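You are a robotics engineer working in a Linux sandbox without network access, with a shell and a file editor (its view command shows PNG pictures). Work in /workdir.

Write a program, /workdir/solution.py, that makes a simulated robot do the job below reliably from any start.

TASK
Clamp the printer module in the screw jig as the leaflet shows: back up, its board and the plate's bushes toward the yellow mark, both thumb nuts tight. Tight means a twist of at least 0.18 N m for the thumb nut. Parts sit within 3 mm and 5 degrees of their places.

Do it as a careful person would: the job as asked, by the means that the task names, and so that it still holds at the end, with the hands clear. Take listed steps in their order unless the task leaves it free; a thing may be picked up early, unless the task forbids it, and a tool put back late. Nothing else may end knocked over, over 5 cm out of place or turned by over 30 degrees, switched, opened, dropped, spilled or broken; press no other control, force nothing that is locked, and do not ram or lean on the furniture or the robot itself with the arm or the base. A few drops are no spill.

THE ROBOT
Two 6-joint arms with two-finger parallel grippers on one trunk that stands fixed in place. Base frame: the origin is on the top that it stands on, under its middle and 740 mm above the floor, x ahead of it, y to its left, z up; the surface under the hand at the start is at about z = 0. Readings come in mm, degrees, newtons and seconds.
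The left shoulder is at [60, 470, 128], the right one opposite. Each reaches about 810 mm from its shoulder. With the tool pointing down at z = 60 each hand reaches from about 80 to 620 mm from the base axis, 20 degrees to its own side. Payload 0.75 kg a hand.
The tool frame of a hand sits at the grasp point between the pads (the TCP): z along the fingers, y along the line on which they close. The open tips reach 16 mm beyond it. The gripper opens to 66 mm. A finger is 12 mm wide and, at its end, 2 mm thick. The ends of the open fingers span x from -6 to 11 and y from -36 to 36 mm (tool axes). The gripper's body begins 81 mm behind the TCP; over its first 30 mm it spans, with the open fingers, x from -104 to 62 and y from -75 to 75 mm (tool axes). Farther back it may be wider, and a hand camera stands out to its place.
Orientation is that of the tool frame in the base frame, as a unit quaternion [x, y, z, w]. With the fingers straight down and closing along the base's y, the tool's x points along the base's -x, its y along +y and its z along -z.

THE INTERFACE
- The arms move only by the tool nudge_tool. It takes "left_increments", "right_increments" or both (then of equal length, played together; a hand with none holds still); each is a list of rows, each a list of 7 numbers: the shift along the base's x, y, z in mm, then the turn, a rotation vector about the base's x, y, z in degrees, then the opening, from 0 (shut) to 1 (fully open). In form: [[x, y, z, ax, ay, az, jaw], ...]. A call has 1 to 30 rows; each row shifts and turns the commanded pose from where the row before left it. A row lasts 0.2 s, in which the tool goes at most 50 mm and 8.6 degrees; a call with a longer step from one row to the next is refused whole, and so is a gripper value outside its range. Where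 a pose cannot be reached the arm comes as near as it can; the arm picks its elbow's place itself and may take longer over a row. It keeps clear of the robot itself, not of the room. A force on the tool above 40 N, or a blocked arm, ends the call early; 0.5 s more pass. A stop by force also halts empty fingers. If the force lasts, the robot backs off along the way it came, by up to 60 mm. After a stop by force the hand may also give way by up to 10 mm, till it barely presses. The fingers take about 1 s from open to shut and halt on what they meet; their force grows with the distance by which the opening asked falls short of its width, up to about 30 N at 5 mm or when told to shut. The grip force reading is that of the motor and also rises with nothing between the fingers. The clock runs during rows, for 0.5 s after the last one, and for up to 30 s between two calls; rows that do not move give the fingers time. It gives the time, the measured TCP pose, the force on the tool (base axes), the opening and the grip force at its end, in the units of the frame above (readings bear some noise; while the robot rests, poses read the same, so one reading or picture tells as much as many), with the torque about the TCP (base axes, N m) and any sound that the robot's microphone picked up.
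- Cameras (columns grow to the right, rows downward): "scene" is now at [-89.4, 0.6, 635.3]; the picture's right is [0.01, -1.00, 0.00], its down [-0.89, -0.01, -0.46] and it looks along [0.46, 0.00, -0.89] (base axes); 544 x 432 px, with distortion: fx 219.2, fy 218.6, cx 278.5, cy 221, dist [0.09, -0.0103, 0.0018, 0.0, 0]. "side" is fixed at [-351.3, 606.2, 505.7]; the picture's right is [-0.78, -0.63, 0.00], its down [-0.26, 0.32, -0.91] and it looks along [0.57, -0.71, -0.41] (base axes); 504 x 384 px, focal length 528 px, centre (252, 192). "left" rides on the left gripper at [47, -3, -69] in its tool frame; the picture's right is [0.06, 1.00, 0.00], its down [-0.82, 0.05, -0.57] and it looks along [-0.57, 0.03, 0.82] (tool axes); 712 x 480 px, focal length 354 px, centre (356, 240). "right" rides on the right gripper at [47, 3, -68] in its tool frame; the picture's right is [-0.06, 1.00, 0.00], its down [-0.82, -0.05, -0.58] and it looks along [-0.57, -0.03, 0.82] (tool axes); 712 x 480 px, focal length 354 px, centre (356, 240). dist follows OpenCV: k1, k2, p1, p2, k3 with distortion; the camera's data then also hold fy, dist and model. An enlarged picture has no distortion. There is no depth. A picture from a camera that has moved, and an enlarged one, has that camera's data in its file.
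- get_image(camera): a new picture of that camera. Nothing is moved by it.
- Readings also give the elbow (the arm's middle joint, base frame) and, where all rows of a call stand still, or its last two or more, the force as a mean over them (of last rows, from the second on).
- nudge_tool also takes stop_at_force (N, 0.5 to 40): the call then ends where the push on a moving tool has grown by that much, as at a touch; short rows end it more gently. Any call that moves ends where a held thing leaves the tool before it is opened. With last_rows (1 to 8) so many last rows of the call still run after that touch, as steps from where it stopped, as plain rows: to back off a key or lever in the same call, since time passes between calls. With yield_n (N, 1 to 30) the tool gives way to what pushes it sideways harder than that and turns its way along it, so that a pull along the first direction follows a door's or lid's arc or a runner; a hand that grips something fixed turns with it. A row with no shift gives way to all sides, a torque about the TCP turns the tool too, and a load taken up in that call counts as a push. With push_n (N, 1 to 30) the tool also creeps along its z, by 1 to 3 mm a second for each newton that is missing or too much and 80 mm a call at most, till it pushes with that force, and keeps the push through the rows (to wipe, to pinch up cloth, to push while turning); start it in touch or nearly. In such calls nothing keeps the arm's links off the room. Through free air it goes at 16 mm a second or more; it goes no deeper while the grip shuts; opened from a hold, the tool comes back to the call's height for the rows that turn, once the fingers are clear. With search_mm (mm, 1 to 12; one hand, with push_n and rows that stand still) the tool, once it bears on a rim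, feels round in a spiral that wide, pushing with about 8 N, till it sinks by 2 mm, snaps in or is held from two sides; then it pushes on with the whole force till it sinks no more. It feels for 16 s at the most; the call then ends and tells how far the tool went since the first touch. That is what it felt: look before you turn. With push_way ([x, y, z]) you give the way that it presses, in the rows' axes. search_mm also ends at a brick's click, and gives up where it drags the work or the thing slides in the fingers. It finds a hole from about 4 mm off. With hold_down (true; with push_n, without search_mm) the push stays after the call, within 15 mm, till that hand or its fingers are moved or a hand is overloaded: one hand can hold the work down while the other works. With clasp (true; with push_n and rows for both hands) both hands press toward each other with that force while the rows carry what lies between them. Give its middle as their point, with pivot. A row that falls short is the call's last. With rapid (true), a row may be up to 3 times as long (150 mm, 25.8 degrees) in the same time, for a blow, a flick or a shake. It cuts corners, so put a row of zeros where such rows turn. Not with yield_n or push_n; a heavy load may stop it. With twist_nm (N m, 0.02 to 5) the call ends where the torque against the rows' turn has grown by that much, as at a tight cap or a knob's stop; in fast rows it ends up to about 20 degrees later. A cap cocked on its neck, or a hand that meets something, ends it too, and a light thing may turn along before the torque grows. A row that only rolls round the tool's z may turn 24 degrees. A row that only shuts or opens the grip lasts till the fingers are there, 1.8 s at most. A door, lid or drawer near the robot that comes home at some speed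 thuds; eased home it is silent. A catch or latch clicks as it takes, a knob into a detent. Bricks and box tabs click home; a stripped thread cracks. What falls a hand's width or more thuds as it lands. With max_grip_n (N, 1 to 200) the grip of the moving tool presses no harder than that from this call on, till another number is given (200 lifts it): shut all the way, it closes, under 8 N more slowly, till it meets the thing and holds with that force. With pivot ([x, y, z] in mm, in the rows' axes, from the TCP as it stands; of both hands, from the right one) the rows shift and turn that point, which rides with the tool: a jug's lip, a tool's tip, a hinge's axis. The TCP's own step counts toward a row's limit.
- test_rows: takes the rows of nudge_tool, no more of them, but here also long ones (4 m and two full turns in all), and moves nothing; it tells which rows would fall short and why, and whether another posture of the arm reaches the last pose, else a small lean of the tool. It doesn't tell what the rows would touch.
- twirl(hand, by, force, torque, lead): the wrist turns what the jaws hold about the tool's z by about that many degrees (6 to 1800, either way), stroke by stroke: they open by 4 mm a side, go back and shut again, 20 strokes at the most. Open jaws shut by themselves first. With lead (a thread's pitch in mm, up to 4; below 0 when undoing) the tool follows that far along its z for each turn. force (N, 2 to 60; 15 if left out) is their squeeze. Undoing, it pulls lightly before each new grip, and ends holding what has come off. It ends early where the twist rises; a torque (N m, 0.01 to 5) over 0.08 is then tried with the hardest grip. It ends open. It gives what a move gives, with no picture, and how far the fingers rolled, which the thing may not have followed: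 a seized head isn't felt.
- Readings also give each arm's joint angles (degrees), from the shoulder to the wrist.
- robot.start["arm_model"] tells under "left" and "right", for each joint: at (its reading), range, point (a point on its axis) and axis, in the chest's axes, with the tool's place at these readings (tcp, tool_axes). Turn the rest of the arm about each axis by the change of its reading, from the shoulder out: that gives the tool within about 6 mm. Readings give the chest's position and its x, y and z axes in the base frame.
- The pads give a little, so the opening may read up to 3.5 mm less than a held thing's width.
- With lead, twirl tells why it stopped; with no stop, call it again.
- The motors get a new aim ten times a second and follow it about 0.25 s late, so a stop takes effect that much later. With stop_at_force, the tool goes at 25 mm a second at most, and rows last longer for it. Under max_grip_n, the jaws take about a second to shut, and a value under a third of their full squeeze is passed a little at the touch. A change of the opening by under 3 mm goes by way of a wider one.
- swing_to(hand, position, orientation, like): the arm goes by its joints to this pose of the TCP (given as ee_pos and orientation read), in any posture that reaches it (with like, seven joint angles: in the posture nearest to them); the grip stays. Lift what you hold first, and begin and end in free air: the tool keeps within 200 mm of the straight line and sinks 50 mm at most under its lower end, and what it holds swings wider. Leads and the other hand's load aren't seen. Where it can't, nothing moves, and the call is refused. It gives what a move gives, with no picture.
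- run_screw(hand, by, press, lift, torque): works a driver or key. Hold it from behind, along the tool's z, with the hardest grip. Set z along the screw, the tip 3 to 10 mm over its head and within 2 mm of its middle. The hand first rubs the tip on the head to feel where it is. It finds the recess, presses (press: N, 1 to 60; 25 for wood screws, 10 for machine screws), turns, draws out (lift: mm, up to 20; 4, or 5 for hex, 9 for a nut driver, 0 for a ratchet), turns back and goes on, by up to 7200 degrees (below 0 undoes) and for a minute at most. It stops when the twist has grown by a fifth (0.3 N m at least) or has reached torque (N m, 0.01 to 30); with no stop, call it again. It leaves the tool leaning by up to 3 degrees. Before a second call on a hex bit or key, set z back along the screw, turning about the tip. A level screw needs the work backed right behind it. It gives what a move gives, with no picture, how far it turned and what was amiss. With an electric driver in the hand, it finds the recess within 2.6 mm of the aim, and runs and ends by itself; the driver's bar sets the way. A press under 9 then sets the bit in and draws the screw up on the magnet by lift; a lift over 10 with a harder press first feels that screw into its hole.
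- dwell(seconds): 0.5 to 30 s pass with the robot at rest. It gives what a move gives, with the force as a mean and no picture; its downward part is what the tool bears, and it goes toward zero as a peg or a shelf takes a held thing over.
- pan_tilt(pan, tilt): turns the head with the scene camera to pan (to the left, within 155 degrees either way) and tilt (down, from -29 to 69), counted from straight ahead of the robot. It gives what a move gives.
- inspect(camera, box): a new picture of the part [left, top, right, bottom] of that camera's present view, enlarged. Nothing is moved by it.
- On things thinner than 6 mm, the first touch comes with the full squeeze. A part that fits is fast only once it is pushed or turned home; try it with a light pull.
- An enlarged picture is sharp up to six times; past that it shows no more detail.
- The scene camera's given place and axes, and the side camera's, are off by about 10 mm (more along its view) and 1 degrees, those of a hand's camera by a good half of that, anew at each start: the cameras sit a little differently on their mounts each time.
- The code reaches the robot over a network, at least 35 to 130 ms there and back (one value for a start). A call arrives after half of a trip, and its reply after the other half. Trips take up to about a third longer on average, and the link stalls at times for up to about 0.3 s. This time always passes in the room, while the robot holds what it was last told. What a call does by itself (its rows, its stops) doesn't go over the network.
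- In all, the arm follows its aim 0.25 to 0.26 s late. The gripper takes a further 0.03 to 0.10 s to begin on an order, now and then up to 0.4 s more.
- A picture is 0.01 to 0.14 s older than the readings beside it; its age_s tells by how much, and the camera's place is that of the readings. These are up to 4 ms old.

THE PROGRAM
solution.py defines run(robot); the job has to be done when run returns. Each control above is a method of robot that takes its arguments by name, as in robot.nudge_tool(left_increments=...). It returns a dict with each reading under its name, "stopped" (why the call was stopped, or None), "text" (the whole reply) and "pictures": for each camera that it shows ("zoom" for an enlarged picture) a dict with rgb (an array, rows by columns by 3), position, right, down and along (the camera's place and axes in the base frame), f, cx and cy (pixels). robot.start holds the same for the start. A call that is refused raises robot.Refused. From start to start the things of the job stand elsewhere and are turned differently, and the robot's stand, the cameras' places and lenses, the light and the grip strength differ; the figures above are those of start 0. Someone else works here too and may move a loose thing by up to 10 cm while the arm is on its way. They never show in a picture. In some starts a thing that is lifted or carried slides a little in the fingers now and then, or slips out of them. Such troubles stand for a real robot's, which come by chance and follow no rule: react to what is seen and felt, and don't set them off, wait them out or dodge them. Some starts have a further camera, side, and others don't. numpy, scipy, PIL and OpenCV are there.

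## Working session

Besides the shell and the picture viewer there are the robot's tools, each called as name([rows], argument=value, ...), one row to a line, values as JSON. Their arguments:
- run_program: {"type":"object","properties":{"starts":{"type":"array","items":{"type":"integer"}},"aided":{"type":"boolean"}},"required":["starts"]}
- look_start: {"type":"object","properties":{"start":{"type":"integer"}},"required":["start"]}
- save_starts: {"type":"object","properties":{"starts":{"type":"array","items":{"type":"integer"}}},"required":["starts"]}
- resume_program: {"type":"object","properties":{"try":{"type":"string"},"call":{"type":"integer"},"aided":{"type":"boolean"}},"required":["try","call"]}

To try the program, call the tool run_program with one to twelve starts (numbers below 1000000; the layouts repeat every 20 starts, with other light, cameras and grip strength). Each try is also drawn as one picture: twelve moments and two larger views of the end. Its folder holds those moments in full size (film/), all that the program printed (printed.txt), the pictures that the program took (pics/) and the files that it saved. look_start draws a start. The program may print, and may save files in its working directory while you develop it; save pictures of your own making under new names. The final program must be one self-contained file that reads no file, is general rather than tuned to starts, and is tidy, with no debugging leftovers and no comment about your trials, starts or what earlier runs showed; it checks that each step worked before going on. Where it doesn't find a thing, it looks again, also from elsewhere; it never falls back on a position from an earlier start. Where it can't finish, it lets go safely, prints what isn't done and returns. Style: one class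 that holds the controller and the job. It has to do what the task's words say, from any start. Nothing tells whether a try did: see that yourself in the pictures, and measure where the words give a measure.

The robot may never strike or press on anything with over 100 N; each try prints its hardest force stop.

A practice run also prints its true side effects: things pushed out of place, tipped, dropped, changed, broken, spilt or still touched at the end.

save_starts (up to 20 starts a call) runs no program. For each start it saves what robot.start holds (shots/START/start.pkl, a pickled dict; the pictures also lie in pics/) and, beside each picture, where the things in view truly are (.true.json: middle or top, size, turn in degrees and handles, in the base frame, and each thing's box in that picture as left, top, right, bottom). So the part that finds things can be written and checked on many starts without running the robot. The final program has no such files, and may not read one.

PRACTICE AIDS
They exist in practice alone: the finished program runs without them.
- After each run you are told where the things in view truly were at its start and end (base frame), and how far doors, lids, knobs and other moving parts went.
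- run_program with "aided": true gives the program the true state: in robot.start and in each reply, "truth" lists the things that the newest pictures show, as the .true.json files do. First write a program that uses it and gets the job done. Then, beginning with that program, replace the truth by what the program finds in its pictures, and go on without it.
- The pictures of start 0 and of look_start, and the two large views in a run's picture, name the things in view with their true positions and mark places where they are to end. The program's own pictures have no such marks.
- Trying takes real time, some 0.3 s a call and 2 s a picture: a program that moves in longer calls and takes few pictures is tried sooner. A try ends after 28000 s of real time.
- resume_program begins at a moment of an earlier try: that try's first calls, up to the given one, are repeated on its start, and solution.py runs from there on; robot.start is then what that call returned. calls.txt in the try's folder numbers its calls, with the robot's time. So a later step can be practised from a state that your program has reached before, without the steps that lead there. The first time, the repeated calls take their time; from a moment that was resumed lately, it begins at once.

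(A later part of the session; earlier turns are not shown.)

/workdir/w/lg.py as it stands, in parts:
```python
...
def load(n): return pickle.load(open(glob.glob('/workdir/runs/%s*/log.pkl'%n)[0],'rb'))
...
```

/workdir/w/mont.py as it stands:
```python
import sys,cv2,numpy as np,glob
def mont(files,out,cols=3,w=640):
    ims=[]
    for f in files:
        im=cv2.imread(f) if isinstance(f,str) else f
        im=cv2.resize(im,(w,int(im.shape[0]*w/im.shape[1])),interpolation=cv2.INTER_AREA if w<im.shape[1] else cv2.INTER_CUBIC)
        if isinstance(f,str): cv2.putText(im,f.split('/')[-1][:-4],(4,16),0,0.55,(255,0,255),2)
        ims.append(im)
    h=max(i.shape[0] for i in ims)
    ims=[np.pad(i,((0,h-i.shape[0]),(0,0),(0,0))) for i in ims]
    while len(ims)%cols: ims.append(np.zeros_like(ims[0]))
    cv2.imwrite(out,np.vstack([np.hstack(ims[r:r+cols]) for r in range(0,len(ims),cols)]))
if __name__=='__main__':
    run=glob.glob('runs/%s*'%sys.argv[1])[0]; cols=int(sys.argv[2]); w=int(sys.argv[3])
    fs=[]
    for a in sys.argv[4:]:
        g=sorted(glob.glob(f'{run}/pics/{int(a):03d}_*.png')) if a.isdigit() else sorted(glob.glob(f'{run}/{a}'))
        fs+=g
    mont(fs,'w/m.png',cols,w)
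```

```bash
cd /workdir; grep -v '^ \|^Trace' runs/006_start0/printed.txt | sed 's/  */ /g' | cut -c1-170
```

```text
[1|3] step l 240.9 left [-1.69 -0.58 -6.66 1.15 0.69 0. ] lag [ 0.91 -0.53 1.27 -0.69 -0.52 0.79] F [6.5, -5.1, 4.6]
[2|7] step r 278.2 left [ 0.98 0.71 -7.46 -1.03 0.8 0.11] lag [ 0.42 -0.05 1.1 -0.33 -0.78 0.19] F [6.5, 3.2, 5.5]
[ WARN:0@7.147] global loadsave.cpp:1063 imwrite_ Unsupported depth image for selected encoder is fallbacked to CV_8U.
[5|8] see jig s sup 1.0 n 396 sur 1.08 [-1.09 2.09 3.25 0.7 -0.59 0.62] 
[5|8] see jig s sup 0.67 n 328 sur 0.72 [ 1.1 -1.97 3.13 -0.27 0.51 0.6 ] 
[6|8] see nest s sup 0.99 n 284 sur 0.81 [-0.33 6.37 -0.55 -0.01 0.19 1.29] 
[7|8] see module s sup 0.95 n 42 sur 0.98 [ 3.93 -12.09 -0.1 -0.05 -0.02 -1.94] 
[8|8] see plate s sup 0.87 n 259 sur 0.98 [-3.48 2.18 -1.32 0.11 0.19 -2.7 ] 
[9|8] see nut 1 s sup 0.6 n 31 sur 0.43 [-5.16 2.17 -0.03 0. 0. 0.29] 
[10|8] see nut 1 s sup 0.55 n 28 sur 0.3 [ 0.91 3.8 -0.06 0.01 -0.01 -0.04] BAD
[12|8] see nut 1 s sup 0.58 n 29 sur 3.48 [45.71 -0.81 0.04 0.01 -0.06 0.53] 
[13|8] see nut 2 s sup 0.58 n 32 sur 0.39 [-0.17 4.96 -0.1 0.01 -0.01 0.09] 
[16|16] grip left 20 -> 20.5 0.1
[17|16] see left l sup 0.92 n 284 sur 2.56 [ 8.38 -2.56 -6.67 0.59 -0.18 0.46] 
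[18|18] grip left 66 -> 65.6 0.0
[19|18] see left l sup 0.86 n 263 sur 1.08 [ 0.2 0.01 -0.52 0.12 -0.14 0.07] 
[20|20] grip right 20 -> 20.4 0.1
[21|20] see right r sup 0.95 n 243 sur 1.46 [-2.71 -1.4 -2.54 0.22 -0.08 -0.33] 
[22|22] grip right 66 -> 66.0 0.0
[23|22] see right r sup 0.89 n 237 sur 0.76 [ 0.25 -0.04 -0.42 -0.06 0.01 -0.04] 
[23|22] plan nest [169.47 152.36 -0.02] ('left', array([ 43.7, -22.9, 25. ]), array([-0., 1., -0.]), array([ 0., -0., -1.])) 1.0s
[24|26] step l 202.9 left [ 5.87 -3.89 7.46 -1.72 -0.49 0.23] lag [ 0.38 1.05 -0.39 -0.6 -0.8 0.06] F [-3.2, 10.3, -2.5]
[25|27] step l 10.3 left [ 0.56 -0.07 -2.22 0.46 -0.06 -0.02] lag [ 0.12 -0.61 -0.42 -0.47 -0.82 0.19] F [-0.6, -0.7, -5.4]
[26|27] see nest l sup 0.94 n 205 sur 1.25 [ 7.5 -15.79 0.4 -2.96 -0.93 -0.35] 
[27|29] step l 52.0 left [-0.26 -0.06 0.33 0.01 -0.26 0.06] lag [ 0.32 1.38 0.33 -1.12 -0.87 0.55] F [0.5, -1.6, 5.6]
[28|30] step l 21.7 left [ 0.02 -0.48 -0.04 -0.02 -0.2 0.08] lag [ 0.82 1.39 0.32 -1.32 -0.98 1.38] F [0.8, -1.2, 5.5]
[29|30] see nest l sup 0.99 n 173 sur 1.8 [-2.64 1.12 0.21 -0.9 -0.26 -0.07] 
[30|32] step l 22.5 left [ 0.54 -0.49 0.11 -0.21 0.28 0.16] lag [ 0.54 -0.64 -0.48 -0.94 -0.55 1.11] F [1.2, 0.3, -8.5]
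[31|33] step l 19.2 left [-0.42 -0.46 2.76 -0.05 -0.1 -0.26] lag [ 0.33 1.23 -0.78 -1.02 -0.57 1.02] F [-5.8, 9.4, -1.7]
[32|34] step l 54.3 left [ 0.59 0.67 -1.11 0.1 0.11 0.39] lag [ 0.51 1.39 -0.03 -0.96 -0.63 0.7 ] F [0.4, -2.0, 5.8]
[33|34] see nest l sup 0.95 n 179 sur 0.93 [-0.27 0.38 -0.54 -0.21 -0.07 -0.14] 
[34|36] step l 3.6 left [ 0.37 1. 0.15 0.25 -0.02 -0.02] lag [ 0.46 1.39 -0.06 -1.12 -0.38 1.22] F [0.3, -0.7, 4.1]
[35|37] step l 1.1 left [ 0.57 -0.53 0.89 -0.11 0.01 0.13] lag [ 0.37 1.35 -0.22 -1.04 0.17 1.22] F [-0.1, -1.3, 3.3]
[36|38] step l 17.1 left [-0.23 -0.26 -0.97 -0.08 -0.07 0.02] lag [ 0.44 1.43 -0.09 -1.07 -0.58 1.33] F [1.4, -2.0, 5.2]
[37|40] step l 11.0 left [-0.06 -0.45 -0.54 0.04 0.05 0.05] lag [ 0.48 1.58 -0.19 -1.05 -0.59 1.4 ] F [1.5, -1.6, 5.9]
[38|41] grip left 0 -> 11.3 30.2
[39|43] step l 25.0 left [ 0.49 -0.19 0.53 0.03 -0.23 0.17] lag [ 0.56 -0.56 -0.95 -1.32 -0.11 1.8 ] F [-1.3, 0.2, -9.6]
[40|43] see nest l sup 0.73 n 107 sur 0.59 [ 0.3 0.22 -0.64 -0.47 0.22 -0.1 ] 
[42|45] step l 62.2 left [-1.03 0.33 0.57 -0.13 0.5 -0.55] lag [ 0.37 -0.66 -0.95 -0.77 0.1 0.86] F [0.1, 0.7, -9.4]
[43|49] step l 182.9 left [ 0.9 -0.3 9.04 -0.75 0.63 -0.52] lag [-0.07 0.86 -1.69 0.46 0.92 -0.21] F [-5.0, 16.7, -4.6]
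[44|49] see nest l sup 0.73 n 108 sur 0.51 [ 0.06 -0.12 -0.25 0.08 -0.04 -0.1 ] 
[44|49] see jig l sup 0.89 n 118 sur 0.88 [-1.16 -0.53 0.9 0.08 0.07 0.18] 
[45|51] step l 61.2 left [-0.94 -1.49 1.13 -0.11 0.03 0.11] lag [-0.29 1.07 -2.28 0.54 1.22 -0.47] F [-9.4, 21.6, -5.9]
[46|51] see nest l sup 0.76 n 110 sur 0.24 [ 0.02 -0.08 -0.13 -0.01 -0.04 0.01] 
[46|51] see jig l sup 0.96 n 190 sur 1.54 [-2. 0.61 -0.33 -0.12 0.03 0.03] 
[47|54] step l 80.4 left [-1.83 3.17 -1.79 0.24 -0.4 0.18] lag [-0.07 -1.67 -0.2 0.06 0.04 0.04] F [8.3, -16.9, -0.1]
[48|55] step l 4.1 left [0.23 0.13 0.16 0.07 0.31 0.24] lag [ 0.14 -1.52 -0.47 -0.09 0.38 0.57] F [8.5, -15.9, 0.0]
[49|55] see nest l sup 0.74 n 102 sur 0.21 [ 0.04 0.04 -0.05 -0. -0.07 -0.03] 
[49|55] see jig l sup 0.0 n 0 sur 0.0 [0. 0. 0. 0. 0. 0.] BAD
[50|57] step l 22.3 left [ 0.18 -0.74 -2.54 0.08 0.26 -0.68] lag [-0.27 1.02 -0.69 0.51 0.35 -0.23] F [0.8, -1.8, 2.3]
[51|58] step l 2.6 left [ 0.64 -0.31 0.92 -0.1 -0.23 0.12] lag [-0.25 0.93 -1.43 0.34 0.28 -0.54] F [-6.0, 12.9, -1.6]
[52|58] see nest l sup 0.76 n 103 sur 0.24 [ 0.01 -0.03 -0.07 -0.13 0.04 -0.01] 
[52|58] see jig l sup 0.94 n 51 sur 0.86 [ 0.91 -0.59 0.19 0.02 -0.08 -0.2 ] 
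[53|59] step l 1.6 left [-0.16 -0.86 0.73 -0.03 -0.14 -0.15] lag [-0.13 0.95 -1.61 0.23 0.35 -0.54] F [-5.5, 12.9, -2.5]
[54|60] step l 1.1 left [-0.33 0.7 0.96 0.2 0.21 0.64] lag [ 0.17 0.93 -1.77 -0.08 0.8 0.03] F [-4.1, 9.9, -1.2]
[55|62] step l 1.2 left [ 0.79 -0.54 0.49 -0.42 0.21 -0.27] lag [-0.05 0.87 -1.77 0.31 1.03 -0.08] F [-4.9, 10.1, -2.8]
[56|63] step l 1.1 left [-0.34 0.15 -0.65 0.1 -0.49 -0.36] lag [-0.15 0.76 -1.45 0.21 0.24 -0.54] F [-5.9, 11.7, -1.1]
[57|64] step l 0.7 left [0.16 0.87 0.35 0.08 0.21 0.53] lag [ 0.06 -1.38 -0.75 -0.04 0.44 -0.19] F [7.6, -16.2, -1.2]
[58|65] step l 0.9 left [ 0.97 -1.62 0.31 -0.14 -0.49 -0.37] lag [-0.13 -1.29 -0.97 -0.03 0.67 0.21] F [2.3, -7.8, -5.0]
[59|67] step l 6.7 left [-1.4 2.1 -3.18 0.54 0.38 -0.39] lag [-0.14 1.01 -0.67 0.06 0.38 -0.21] F [0.9, -3.1, 2.8]
[60|68] step l 10.2 left [-1.15 0.19 -0.82 0.32 0.5 0.35] lag [-0.16 1.3 -0.97 0.37 0.91 -0.48] F [2.2, -4.7, 5.4]
[61|70] step l 7.7 left [-1.2 0.29 -1.5 0.22 0.04 0.1 ] lag [-0.02 1.4 -0.84 0.29 0.89 0.29] F [2.6, -2.4, 3.9]
[62|71] step l 8.3 left [-1. 0.42 -2.11 0.19 0.18 -0.17] lag [ 0.39 1.58 -0.71 0.36 0.83 0.15] F [2.6, 1.2, 5.1]
[63|73] step l 8.9 left [-0.91 0.6 0.51 0.08 0.07 0.01] lag [ 0.44 1.44 -0.57 0.39 0.94 -0.3 ] F [6.3, -5.9, 6.3]
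[64|74] step l 6.3 left [-0.94 0.44 -1.36 0.17 0.33 -0.03] lag [ 0.42 1.61 -0.57 0.62 1.08 -0.45] F [7.9, -7.6, 6.2]
[65|76] step l 8.2 left [-0.68 0.74 -5.3 0.28 0.34 0.06] lag [ 0.37 2.14 -0.38 0.8 0.77 -0.51] F [6.5, -7.0, 17.1]
[65|76] sank 41.92 of 41.24
[66|76] see nest l sup 0.61 n 62 sur 0.47 [ 0.02 -0.17 -0.03 0.05 -0.05 -0.09] 
[67|77] step l 0.0 left [-0. 0. 0. 0. 0. -0.] lag [ 0.42 1.61 -0.57 0.62 1.08 -0.45] F [7.1, -5.2, 9.6]
[68|78] grip left 20.3 -> 20.4 0.0
[69|80] step l 15.0 left [ 2.43 -3.46 11.58 -1.23 -0.63 0.29] lag [ 0.34 -1.58 -1.83 0.64 1.8 -0.24] F [4.9, -3.5, -14.2]
[70|82] STOPPED stopped in row 5 (left hand): the force on the tool passed its limit at 40 N (the readings are from after the stop); the commanded pose is now the measure
[70|82] step l 76.0 left [ 3.02 1.68 47.5 -0.96 -1.14 0.24] lag [ 0.34 -1.58 -1.83 0.64 1.8 -0.24] F [-1.3, 3.8, 2.2]
[71|83] grip left 66 -> 66.1 0.0
[72|83] see jig l sup 0.52 n 152 sur 0.86 [ 0.16 0.42 0.72 0.14 -0.14 0.17] BAD
[72|83] see nest l sup 0.07 n 8 sur 0.1 [-0.09 0.05 0.02 -0.01 0.03 -0.03] BAD
[72|83] placed nest [ 0.78 -0.06 -0.62 0.21 0.1 0.23]
[72|83] plan module [285.84 235.19 -0. ] ('left', array([ 3.4, 0.5, 25. ]), array([-1., 0., -0.]), array([ 0., 0., -1.])) 0.1s
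[73|85] step l 48.1 left [ 0.47 -3.81 21.28 -1.68 -0.55 0.02] lag [ 0.37 -3.19 -3.43 0.93 3.27 -0.24] F [-0.7, -1.9, -6.5]
[74|86] step l 21.6 left [ 1.17 -1.33 -0.49 -0.18 -0.32 0.11] lag [ 0.41 -3.06 -3.57 0.74 2.97 -0.06] F [1.5, -3.3, -6.1]
[75|92] step l 221.9 left [-7.74 -0. -3.74 2.1 1.93 -0.21] lag [ 1.24 -1.98 -3.28 -0.01 4.01 0.51] F [7.6, -8.5, 0.4]
[76|94] step l 8.6 left [ 0.32 0.94 3.6 -0.26 -0.18 -0.13] lag [ 1.37 -0.36 -4.01 0.07 4.01 0.64] F [-7.6, 7.1, -4.5]
[77|94] see module l sup 0.92 n 44 sur 1.43 [-3.6 3.16 -0.84 0.17 0.42 0.05] 
[78|96] step l 63.1 left [-4.47 5.45 0.86 0.53 0.39 -0.19] lag [ 1.29 -1.23 -2.45 -0.05 4.01 0.43] F [0.5, 0.5, 5.7]
[79|97] step l 7.1 left [ 0.33 0.69 -1.95 0.21 0.55 0.63] lag [ 1. -2.83 -2.62 0.2 4.01 0.15] F [6.2, -8.0, -2.8]
[80|97] see module l sup 0.89 n 73 sur 0.3 [-0.23 0.04 -0.2 -0.08 -0.01 0.09] 
[81|98] step l 19.9 left [-0.2 -0.41 0.6 0.47 0.51 0.07] lag [ 1.07 -2.38 -3.95 0.22 4.01 0.28] F [0.3, 0.3, -8.0]
[82|99] step l 19.5 left [-2.46 2.45 1.55 0.51 0.17 -0.54] lag [ 1.24 -0.69 -3.78 0.37 4.01 0.51] F [-7.0, 8.8, -2.7]
[83|101] step l 55.6 left [-6.09 5.35 0.6 0.74 0.78 0.27] lag [ 1.32 -1.42 -2.25 0.03 4.01 0.33] F [2.7, -0.8, 5.4]
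[84|102] step l 8.1 left [-1.4 0.93 -1.54 0.55 0.78 -0.21] lag [ 1.26 -3.04 -2.53 0.26 4.01 0.43] F [8.5, -7.3, -2.8]
[85|103] step l 2.3 left [-1.1 3.09 1.85 0.39 0.3 0.11] lag [ 1.07 -1.33 -3.13 0.6 4.01 -0.12] F [-5.6, 5.9, 0.2]
[86|104] step l 3.8 left [-3.73 3.15 -2.77 1.25 0.77 0.05] lag [ 1.01 -3.04 -3.02 0.22 4.01 0.43] F [4.1, -5.0, -2.9]
[87|104] see module l sup 0.59 n 76 sur 0.59 [ 0.17 -0.2 -0.6 -0.12 0.02 0.08] 
[88|106] step l 7.2 left [-2.14 1.4 2.8 -0.09 0.42 0.08] lag [ 1.22 -1.52 -2.19 0.27 4.01 0.61] F [1.5, -2.0, 4.5]
[89|107] step l 3.8 left [-1.49 1.9 -1.91 0.94 0.4 -0.05] lag [ 1.06 -3.2 -2.29 0.23 4.01 0.51] F [8.0, -8.7, -2.4]
[90|108] step l 3.1 left [-1.32 1.08 2.01 0.08 0.42 0. ] lag [ 1.28 -1.39 -3.08 0.13 4.01 0.71] F [-6.1, 7.8, -0.3]
[91|110] step l 2.6 left [-2.71 2.22 -2.33 0.93 0.73 -0.05] lag [ 1.08 -3.08 -3.09 0.39 4.01 0.38] F [1.2, -2.3, -7.9]
[92|111] step l 20.6 left [-3.23 4.17 2.49 0.31 0.67 -0.14] lag [ 1.16 -1.71 -1.97 0.34 4.01 0.26] F [1.8, -1.8, 5.3]
[93|112] step l 5.8 left [-1.8 1.72 -2.29 0.77 0.56 -0.11] lag [ 0.91 -3.35 -2.04 0.58 4.01 -0.15] F [7.5, -7.8, -3.4]
[94|114] step l 12.5 left [-2.53 2.26 2.93 0.22 0.46 0.52] lag [ 1.19 -1.87 -1.89 0.42 4.01 0.14] F [0.8, -0.4, 5.1]
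[95|115] step l 4.5 left [-0.39 3.03 -1.45 0.89 0.28 -0.18] lag [ 1.14 -3.67 -1.94 0.28 4.01 0.77] F [7.6, -8.7, -4.4]
[96|116] grip left 0 -> 58.3 29.3
[97|118] step l 25.0 left [ 0.51 0.58 -0.34 0.73 0.39 -0.32] lag [ 1.16 -3.15 -3.25 0. 4.01 0.64] F [-0.3, 0.0, -7.7]
[98|118] see module l sup 0.88 n 134 sur 2.43 [-0.06 -3.76 -0.37 -0.93 -0.52 0.35] 
[100|120] step l 59.7 left [ 0.71 -0.48 -1.62 0.84 0.62 0.07] lag [ 1.22 -2.2 -4.01 -0.16 4.01 0.84] F [-0.3, -0.3, -9.1]
[101|123] step l 191.8 left [ 0.33 -1.42 3.16 -0.31 0.97 -0.31] lag [ 0.73 -0.01 -4.01 0.51 4.01 -0.28] F [-3.1, 13.1, -2.6]
[102|124] step l 8.2 left [-0.63 0.86 2.92 -0.09 -0.02 0.05] lag [ 0.42 -0.43 -3.26 0.93 3.84 -0.7 ] F [1.2, -2.8, 4.2]
[103|124] see module l sup 0.89 n 131 sur 0.44 [-0.05 -0.14 0.12 -0.22 0.04 0.04] 
[103|124] see jig l sup 0.45 n 113 sur 1.64 [ 2.82 -1.68 4.15 0.04 -0.75 -0.12] BAD
[104|126] step l 61.1 left [ 2.11 -1.58 2.97 0.22 -0.3 0.32] lag [ 0.45 -2.23 -4.01 0.54 4.01 -0.24] F [1.4, -3.1, -5.6]
[105|126] see module l sup 0.9 n 138 sur 0.23 [-0.05 -0.06 0.05 -0.09 0.07 -0.01] 
[105|126] see jig l sup 0.76 n 159 sur 1.33 [ 2.62 -1.28 3.77 0.06 -0.6 -0.24] 
[106|129] step l 83.6 left [ 1.33 -1.38 -0.14 -0.13 0.52 -0.08] lag [ 0.49 0.33 -4.01 0.68 4.01 -0.22] F [-5.8, 16.7, -4.3]
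[107|130] step l 1.9 left [-0.05 -1.45 4.87 0.02 -0.56 -0.15] lag [ 0.44 0.27 -4.01 0.54 4.01 -0.49] F [-1.1, 3.1, 2.6]
[108|131] step l 5.1 left [ 0.18 -0.61 5.77 -0.19 0.1 -0.17] lag [ 0.73 0.08 -4.01 0.32 4.01 -0.28] F [0.5, -2.7, 2.7]
[109|132] step l 5.8 left [ 2.42 -0.16 4.47 -0.1 0.02 0.56] lag [ 0.46 -2.01 -4.01 0.77 4.01 -0.51] F [6.6, -16.3, -0.7]
[110|132] see module l sup 0.91 n 143 sur 0.15 [-0.04 -0.02 0.04 -0. 0.09 0.04] 
[110|132] see jig l sup 0.93 n 57 sur 0.65 [-0.41 0.87 -0.4 0.02 0.03 -0.01] 
[111|134] step l 35.6 left [-2.31 -0.53 4.85 0.09 -0.19 -0.32] lag [ 0.46 -0.28 -3.62 0.56 4.01 0.07] F [1.3, -3.3, 4.2]
[112|136] step l 5.4 left [ 0.8 -0.98 3.02 -0.52 0.23 -0.08] lag [ 0.59 -2.62 -4.01 0.59 4.01 -0.34] F [3.8, -8.2, -3.6]
[113|137] step l 3.3 left [-0.01 0.07 1.24 0.26 -0.36 0.35] lag [ 0.42 -2.61 -4.01 0.54 4.01 -0.19] F [4.2, -12.2, -2.3]
[114|137] see module l sup 0.93 n 138 sur 0.22 [-0.02 0.02 0.01 0.03 0.11 0.06] 
[114|137] see jig l sup 0.97 n 140 sur 0.96 [ 0.01 -0.67 0.37 -0.08 0.08 0.03] 
[115|138] step l 1.7 left [-0.23 1.36 -0.22 0.4 0.5 -0.13] lag [ 0.61 -2.44 -4.01 0.47 4.01 -0.08] F [6.1, -13.9, -2.3]
[116|140] step l 1.4 left [-0.87 0.62 -0.09 0.43 0.17 -0.28] lag [ 0.33 -0.17 -4.01 0.86 4.01 -0.8 ] F [-4.4, 8.3, 0.5]
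[117|141] step l 1.1 left [-0.24 0.77 2.25 0.27 -0.01 0.12] lag [ 0.37 -0.27 -4.01 0.74 4.01 -0.62] F [-4.0, 7.1, 0.6]
[118|142] step l 2.4 left [-1.75 0.08 2.42 0.17 0.41 -0.3 ] lag [ 0.41 -2.43 -4.01 0.68 4.01 -0.48] F [5.6, -11.0, -3.2]
[119|143] step l 3.0 left [ 0.07 1.36 1.48 0.52 -0.08 0.13] lag [ 0.46 -2.41 -4.01 0.79 4.01 -0.73] F [4.1, -11.2, -4.2]
[120|144] step l 2.0 left [-1.09 0.66 1.18 0.27 0.16 0.2 ] lag [ 0.53 -2.45 -4.01 0.42 4.01 0.02] F [5.0, -12.3, -3.1]
[121|146] step l 6.2 left [-1.16 0.03 0.8 0.14 0.35 -0.23] lag [ 0.54 -0.3 -3.57 0.72 4.01 -0.29] F [0.4, -2.1, 7.5]
[122|147] step l 5.5 left [-0.73 1.54 -5.25 0.72 0.12 -0.06] lag [ 0.62 0.23 -3.46 0.93 4.01 -0.71] F [0.3, -1.9, 9.7]
[122|147] sank 7.11 of 18.8
[123|147] see module l sup 0.94 n 137 sur 0.57 [-0.07 0.06 0.2 0.02 0.22 0.01] 
[124|148] step l 0.0 left [-0. -0. 0.3 -0. 0. -0. ] lag [ 0.54 -0.32 -3.59 0.72 4.01 -0.3 ] F [0.5, -0.9, 6.5]
[125|150] grip left 66.9 -> 66.1 0.1
[126|151] step l 15.0 left [ 1.6 -2.25 2.82 -0.06 -0.27 -0.08] lag [ 0.56 -2.14 -4.01 0.49 4.01 -0.3 ] F [-0.5, 1.2, -6.8]
[127|153] step l 47.6 left [ 1.44 -3.71 6.08 -0.44 -0.25 0.13] lag [ 0.6 -1.88 -4.01 0.43 4.01 -0.13] F [-1.1, 0.4, -7.4]
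[128|154] grip left 66 -> 66.1 0.1
[129|154] see jig l sup 0.83 n 246 sur 1.23 [ 0.6 0.55 -0.65 0.03 -0.21 0. ] 
[129|154] see module l sup 0.01 n 1 sur 0.04 [ 0. -0.04 -0.01 0.01 0. 0.01] BAD
[129|154] placed module [ 2.25 1.85 11.82 0.27 -0.64 -0.16]
[129|154] plan plate [ 317.47 -206.89 -0.02] ('right', array([ 0. , 3.4, 26. ]), array([-0., -1., -0.]), array([ 0., 0., -1.])) 0.4s
[130|159] step l 385.5 left [ 1.54 -3.6 -1.37 -0.27 0.33 -0.17] lag [ 0.86 -1.18 -3.52 0.82 3.69 0.48] F [6.4, -4.6, 2.9]
Refused: row 5 steps farther than a row can; nothing moved
Refused: row 5 steps farther than a row can; nothing moved

[131|159] left offsets [-1.05 0.41 -0.19 2.55 3.35 -1.25] mount [ 1.03 3.33 10.86 0.26 0.82 -0.02]
[131|159] right offsets [-0. -0. -0. 0. -0. 0.] mount [ 1.39 -3.69 0.93 0.08 -0.08 0.37]
```

View /workdir/runs/006_start0/film.png

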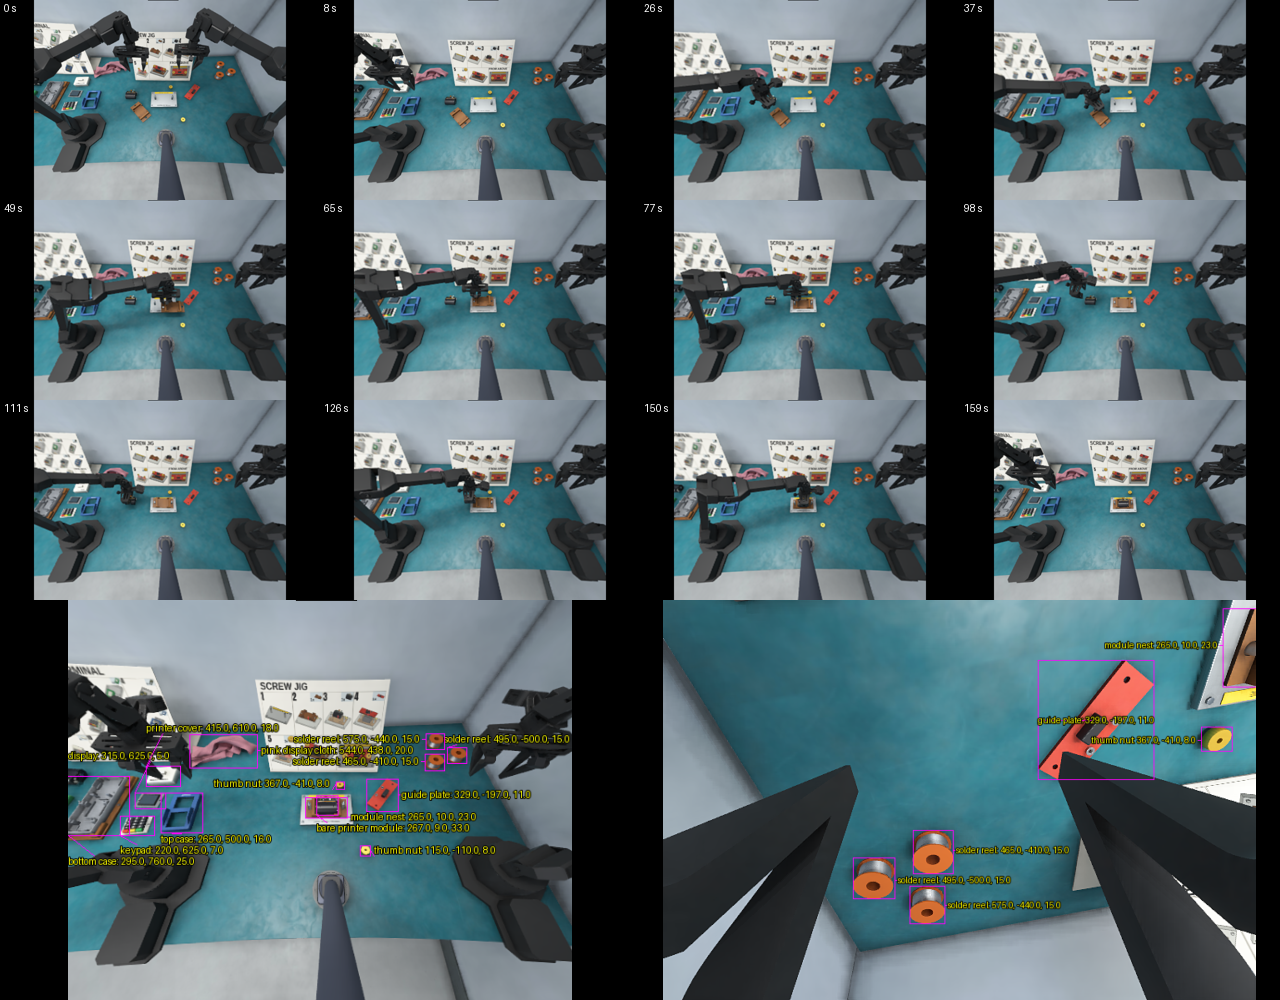

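```bash
cd /workdir; ls runs/006_start0 | head -80 | tr '\n' ' '; python3 w/mont.py 006 3 640 v040.jpg v046.jpg v052.jpg v066.jpg v072.jpg v087.jpg v114.jpg v123.jpg v129.jpg; python3 - <<'E'
import pickle
L=pickle.load(open('/workdir/runs/006_start0/log.pkl','rb'))
for l in L['log']:
    if l['n'] in (69,70): print(l['r']['text'][:700]); print([[round(x,1) for x in r] for r in l['k']['left_increments']])
E
```

```text
calls.txt film film.png log.pkl pics printed.txt solution.py v004.jpg v005.jpg v006.jpg v007.jpg v008.jpg v009.jpg v010.jpg v011.jpg v012.jpg v013.jpg v014.jpg v015.jpg v017.jpg v019.jpg v021.jpg v023.jpg v026.jpg v029.jpg v033.jpg v040.jpg v041.jpg v044.jpg v046.jpg v049.jpg v052.jpg v066.jpg v072.jpg v077.jpg v080.jpg v087.jpg v098.jpg v099.jpg v103.jpg v105.jpg v110.jpg v114.jpg v123.jpg v129.jpg t: 80.1
left_ee_pos: [279.9, 44.3, 38.9]
left_orientation: [0.004, 1.0, -0.003, 0.019]
left_contact_force: [4.9, -3.5, -14.2]
left_torque: [-0.56, -0.11, -0.04]
left_grip_width: 22.0
left_finger_force: 4.2
left_joint angles: [63.4, 29.7, 0.0, 84.0, -1.9, 65.1, 63.7]
left_elbow: [150.7, 294.4, 359.5]
right_ee_pos: [237.4, -372.6, 244.4]
right_orientation: [0.002, 1.0, 0.01, 0.008]
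right_contact_force: [1.1, 0.9, 1.5]
right_torque: [-0.05, 0.05, -0.03]
right_grip_width: 66.0
right_finger_force: 0.0
right_joint angles: [28.2, -30.5, 0.0, 115.3, 0.6, 93.9, 28.4]
right_elbow: [-28.8, -518.2, 416.3]
left joints allow a turn about the tool's z of: [230.0, -110.0]
chest position: [0.0, 0.1, 128.1]
c
[[np.float64(0.3), np.float64(-3.4), np.float64(20.3), np.float64(-1.6), np.float64(-0.8), np.float64(-0.2), 0.3], [np.float64(-0.0), np.float64(0.2), np.float64(5.3), np.float64(0.0), np.float64(-0.0), np.float64(0.0), 0.3], [np.float64(-0.0), np.float64(0.2), np.float64(5.3), np.float64(0.0), np.float64(-0.0), np.float64(0.0), 0.3], [np.float64(-0.0), np.float64(0.1), np.float64(2.2), np.float64(0.0), np.float64(-0.0), np.float64(0.0), 0.3], [np.float64(0.0), np.float64(0.0), np.float64(0.0), np.float64(0.0), np.float64(0.0), np.float64(0.0), 0.3]]
t: 81.5
left_ee_pos: [277.4, 42.7, 67.0]
left_orientation: [0.004, 1.0, 0.006, 0.01]
left_contact_force: [-1.3, 3.8, 2.2]
left_torque: [0.22, 0.17, 0.0]
left_grip_width: 24.3
left_finger_force: 0.1
left_joint angles: [63.6, 28.5, 0.0, 80.2, -1.4, 71.3, 63.5]
left_elbow: [148.2, 294.1, 364.4]
right_ee_pos: [237.3, -372.6, 244.3]
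right_orientation: [0.002, 1.0, 0.01, 0.008]
right_contact_force: [1.1, 1.3, 1.4]
right_torque: [-0.03, 0.04, -0.03]
right_grip_width: 66.0
right_finger_force: 0.0
right_joint angles: [28.2, -30.5, 0.0, 115.3, 0.6, 93.9, 28.4]
right_elbow: [-28.8, -518.2, 416.3]
left joints allow a turn about the tool's z of: [230.0, -110.0]
chest position: [0.0, 0.1, 128.1]
chest axe
[[np.float64(-0.2), np.float64(0.4), np.float64(7.3), np.float64(-0.0), np.float64(0.0), np.float64(0.5), 0.3], [np.float64(-0.4), np.float64(1.0), np.float64(19.1), np.float64(0.0), np.float64(-0.0), np.float64(0.1), 0.3], [np.float64(-0.5), np.float64(1.3), np.float64(23.6), np.float64(0.0), np.float64(-0.0), np.float64(0.1), 0.3], [np.float64(-0.4), np.float64(1.1), np.float64(19.1), np.float64(0.0), np.float64(-0.0), np.float64(0.1), 0.3], [np.float64(-0.2), np.float64(0.4), np.float64(7.3), np.float64(0.0), np.float64(-0.0), np.float64(0.0), 0.3], [np.float64(0.0), np.float64(0.0), np.float64(0.0), np.float64(0.0), np.float64(0.0), np.float64(0.0), 0.3]]
```

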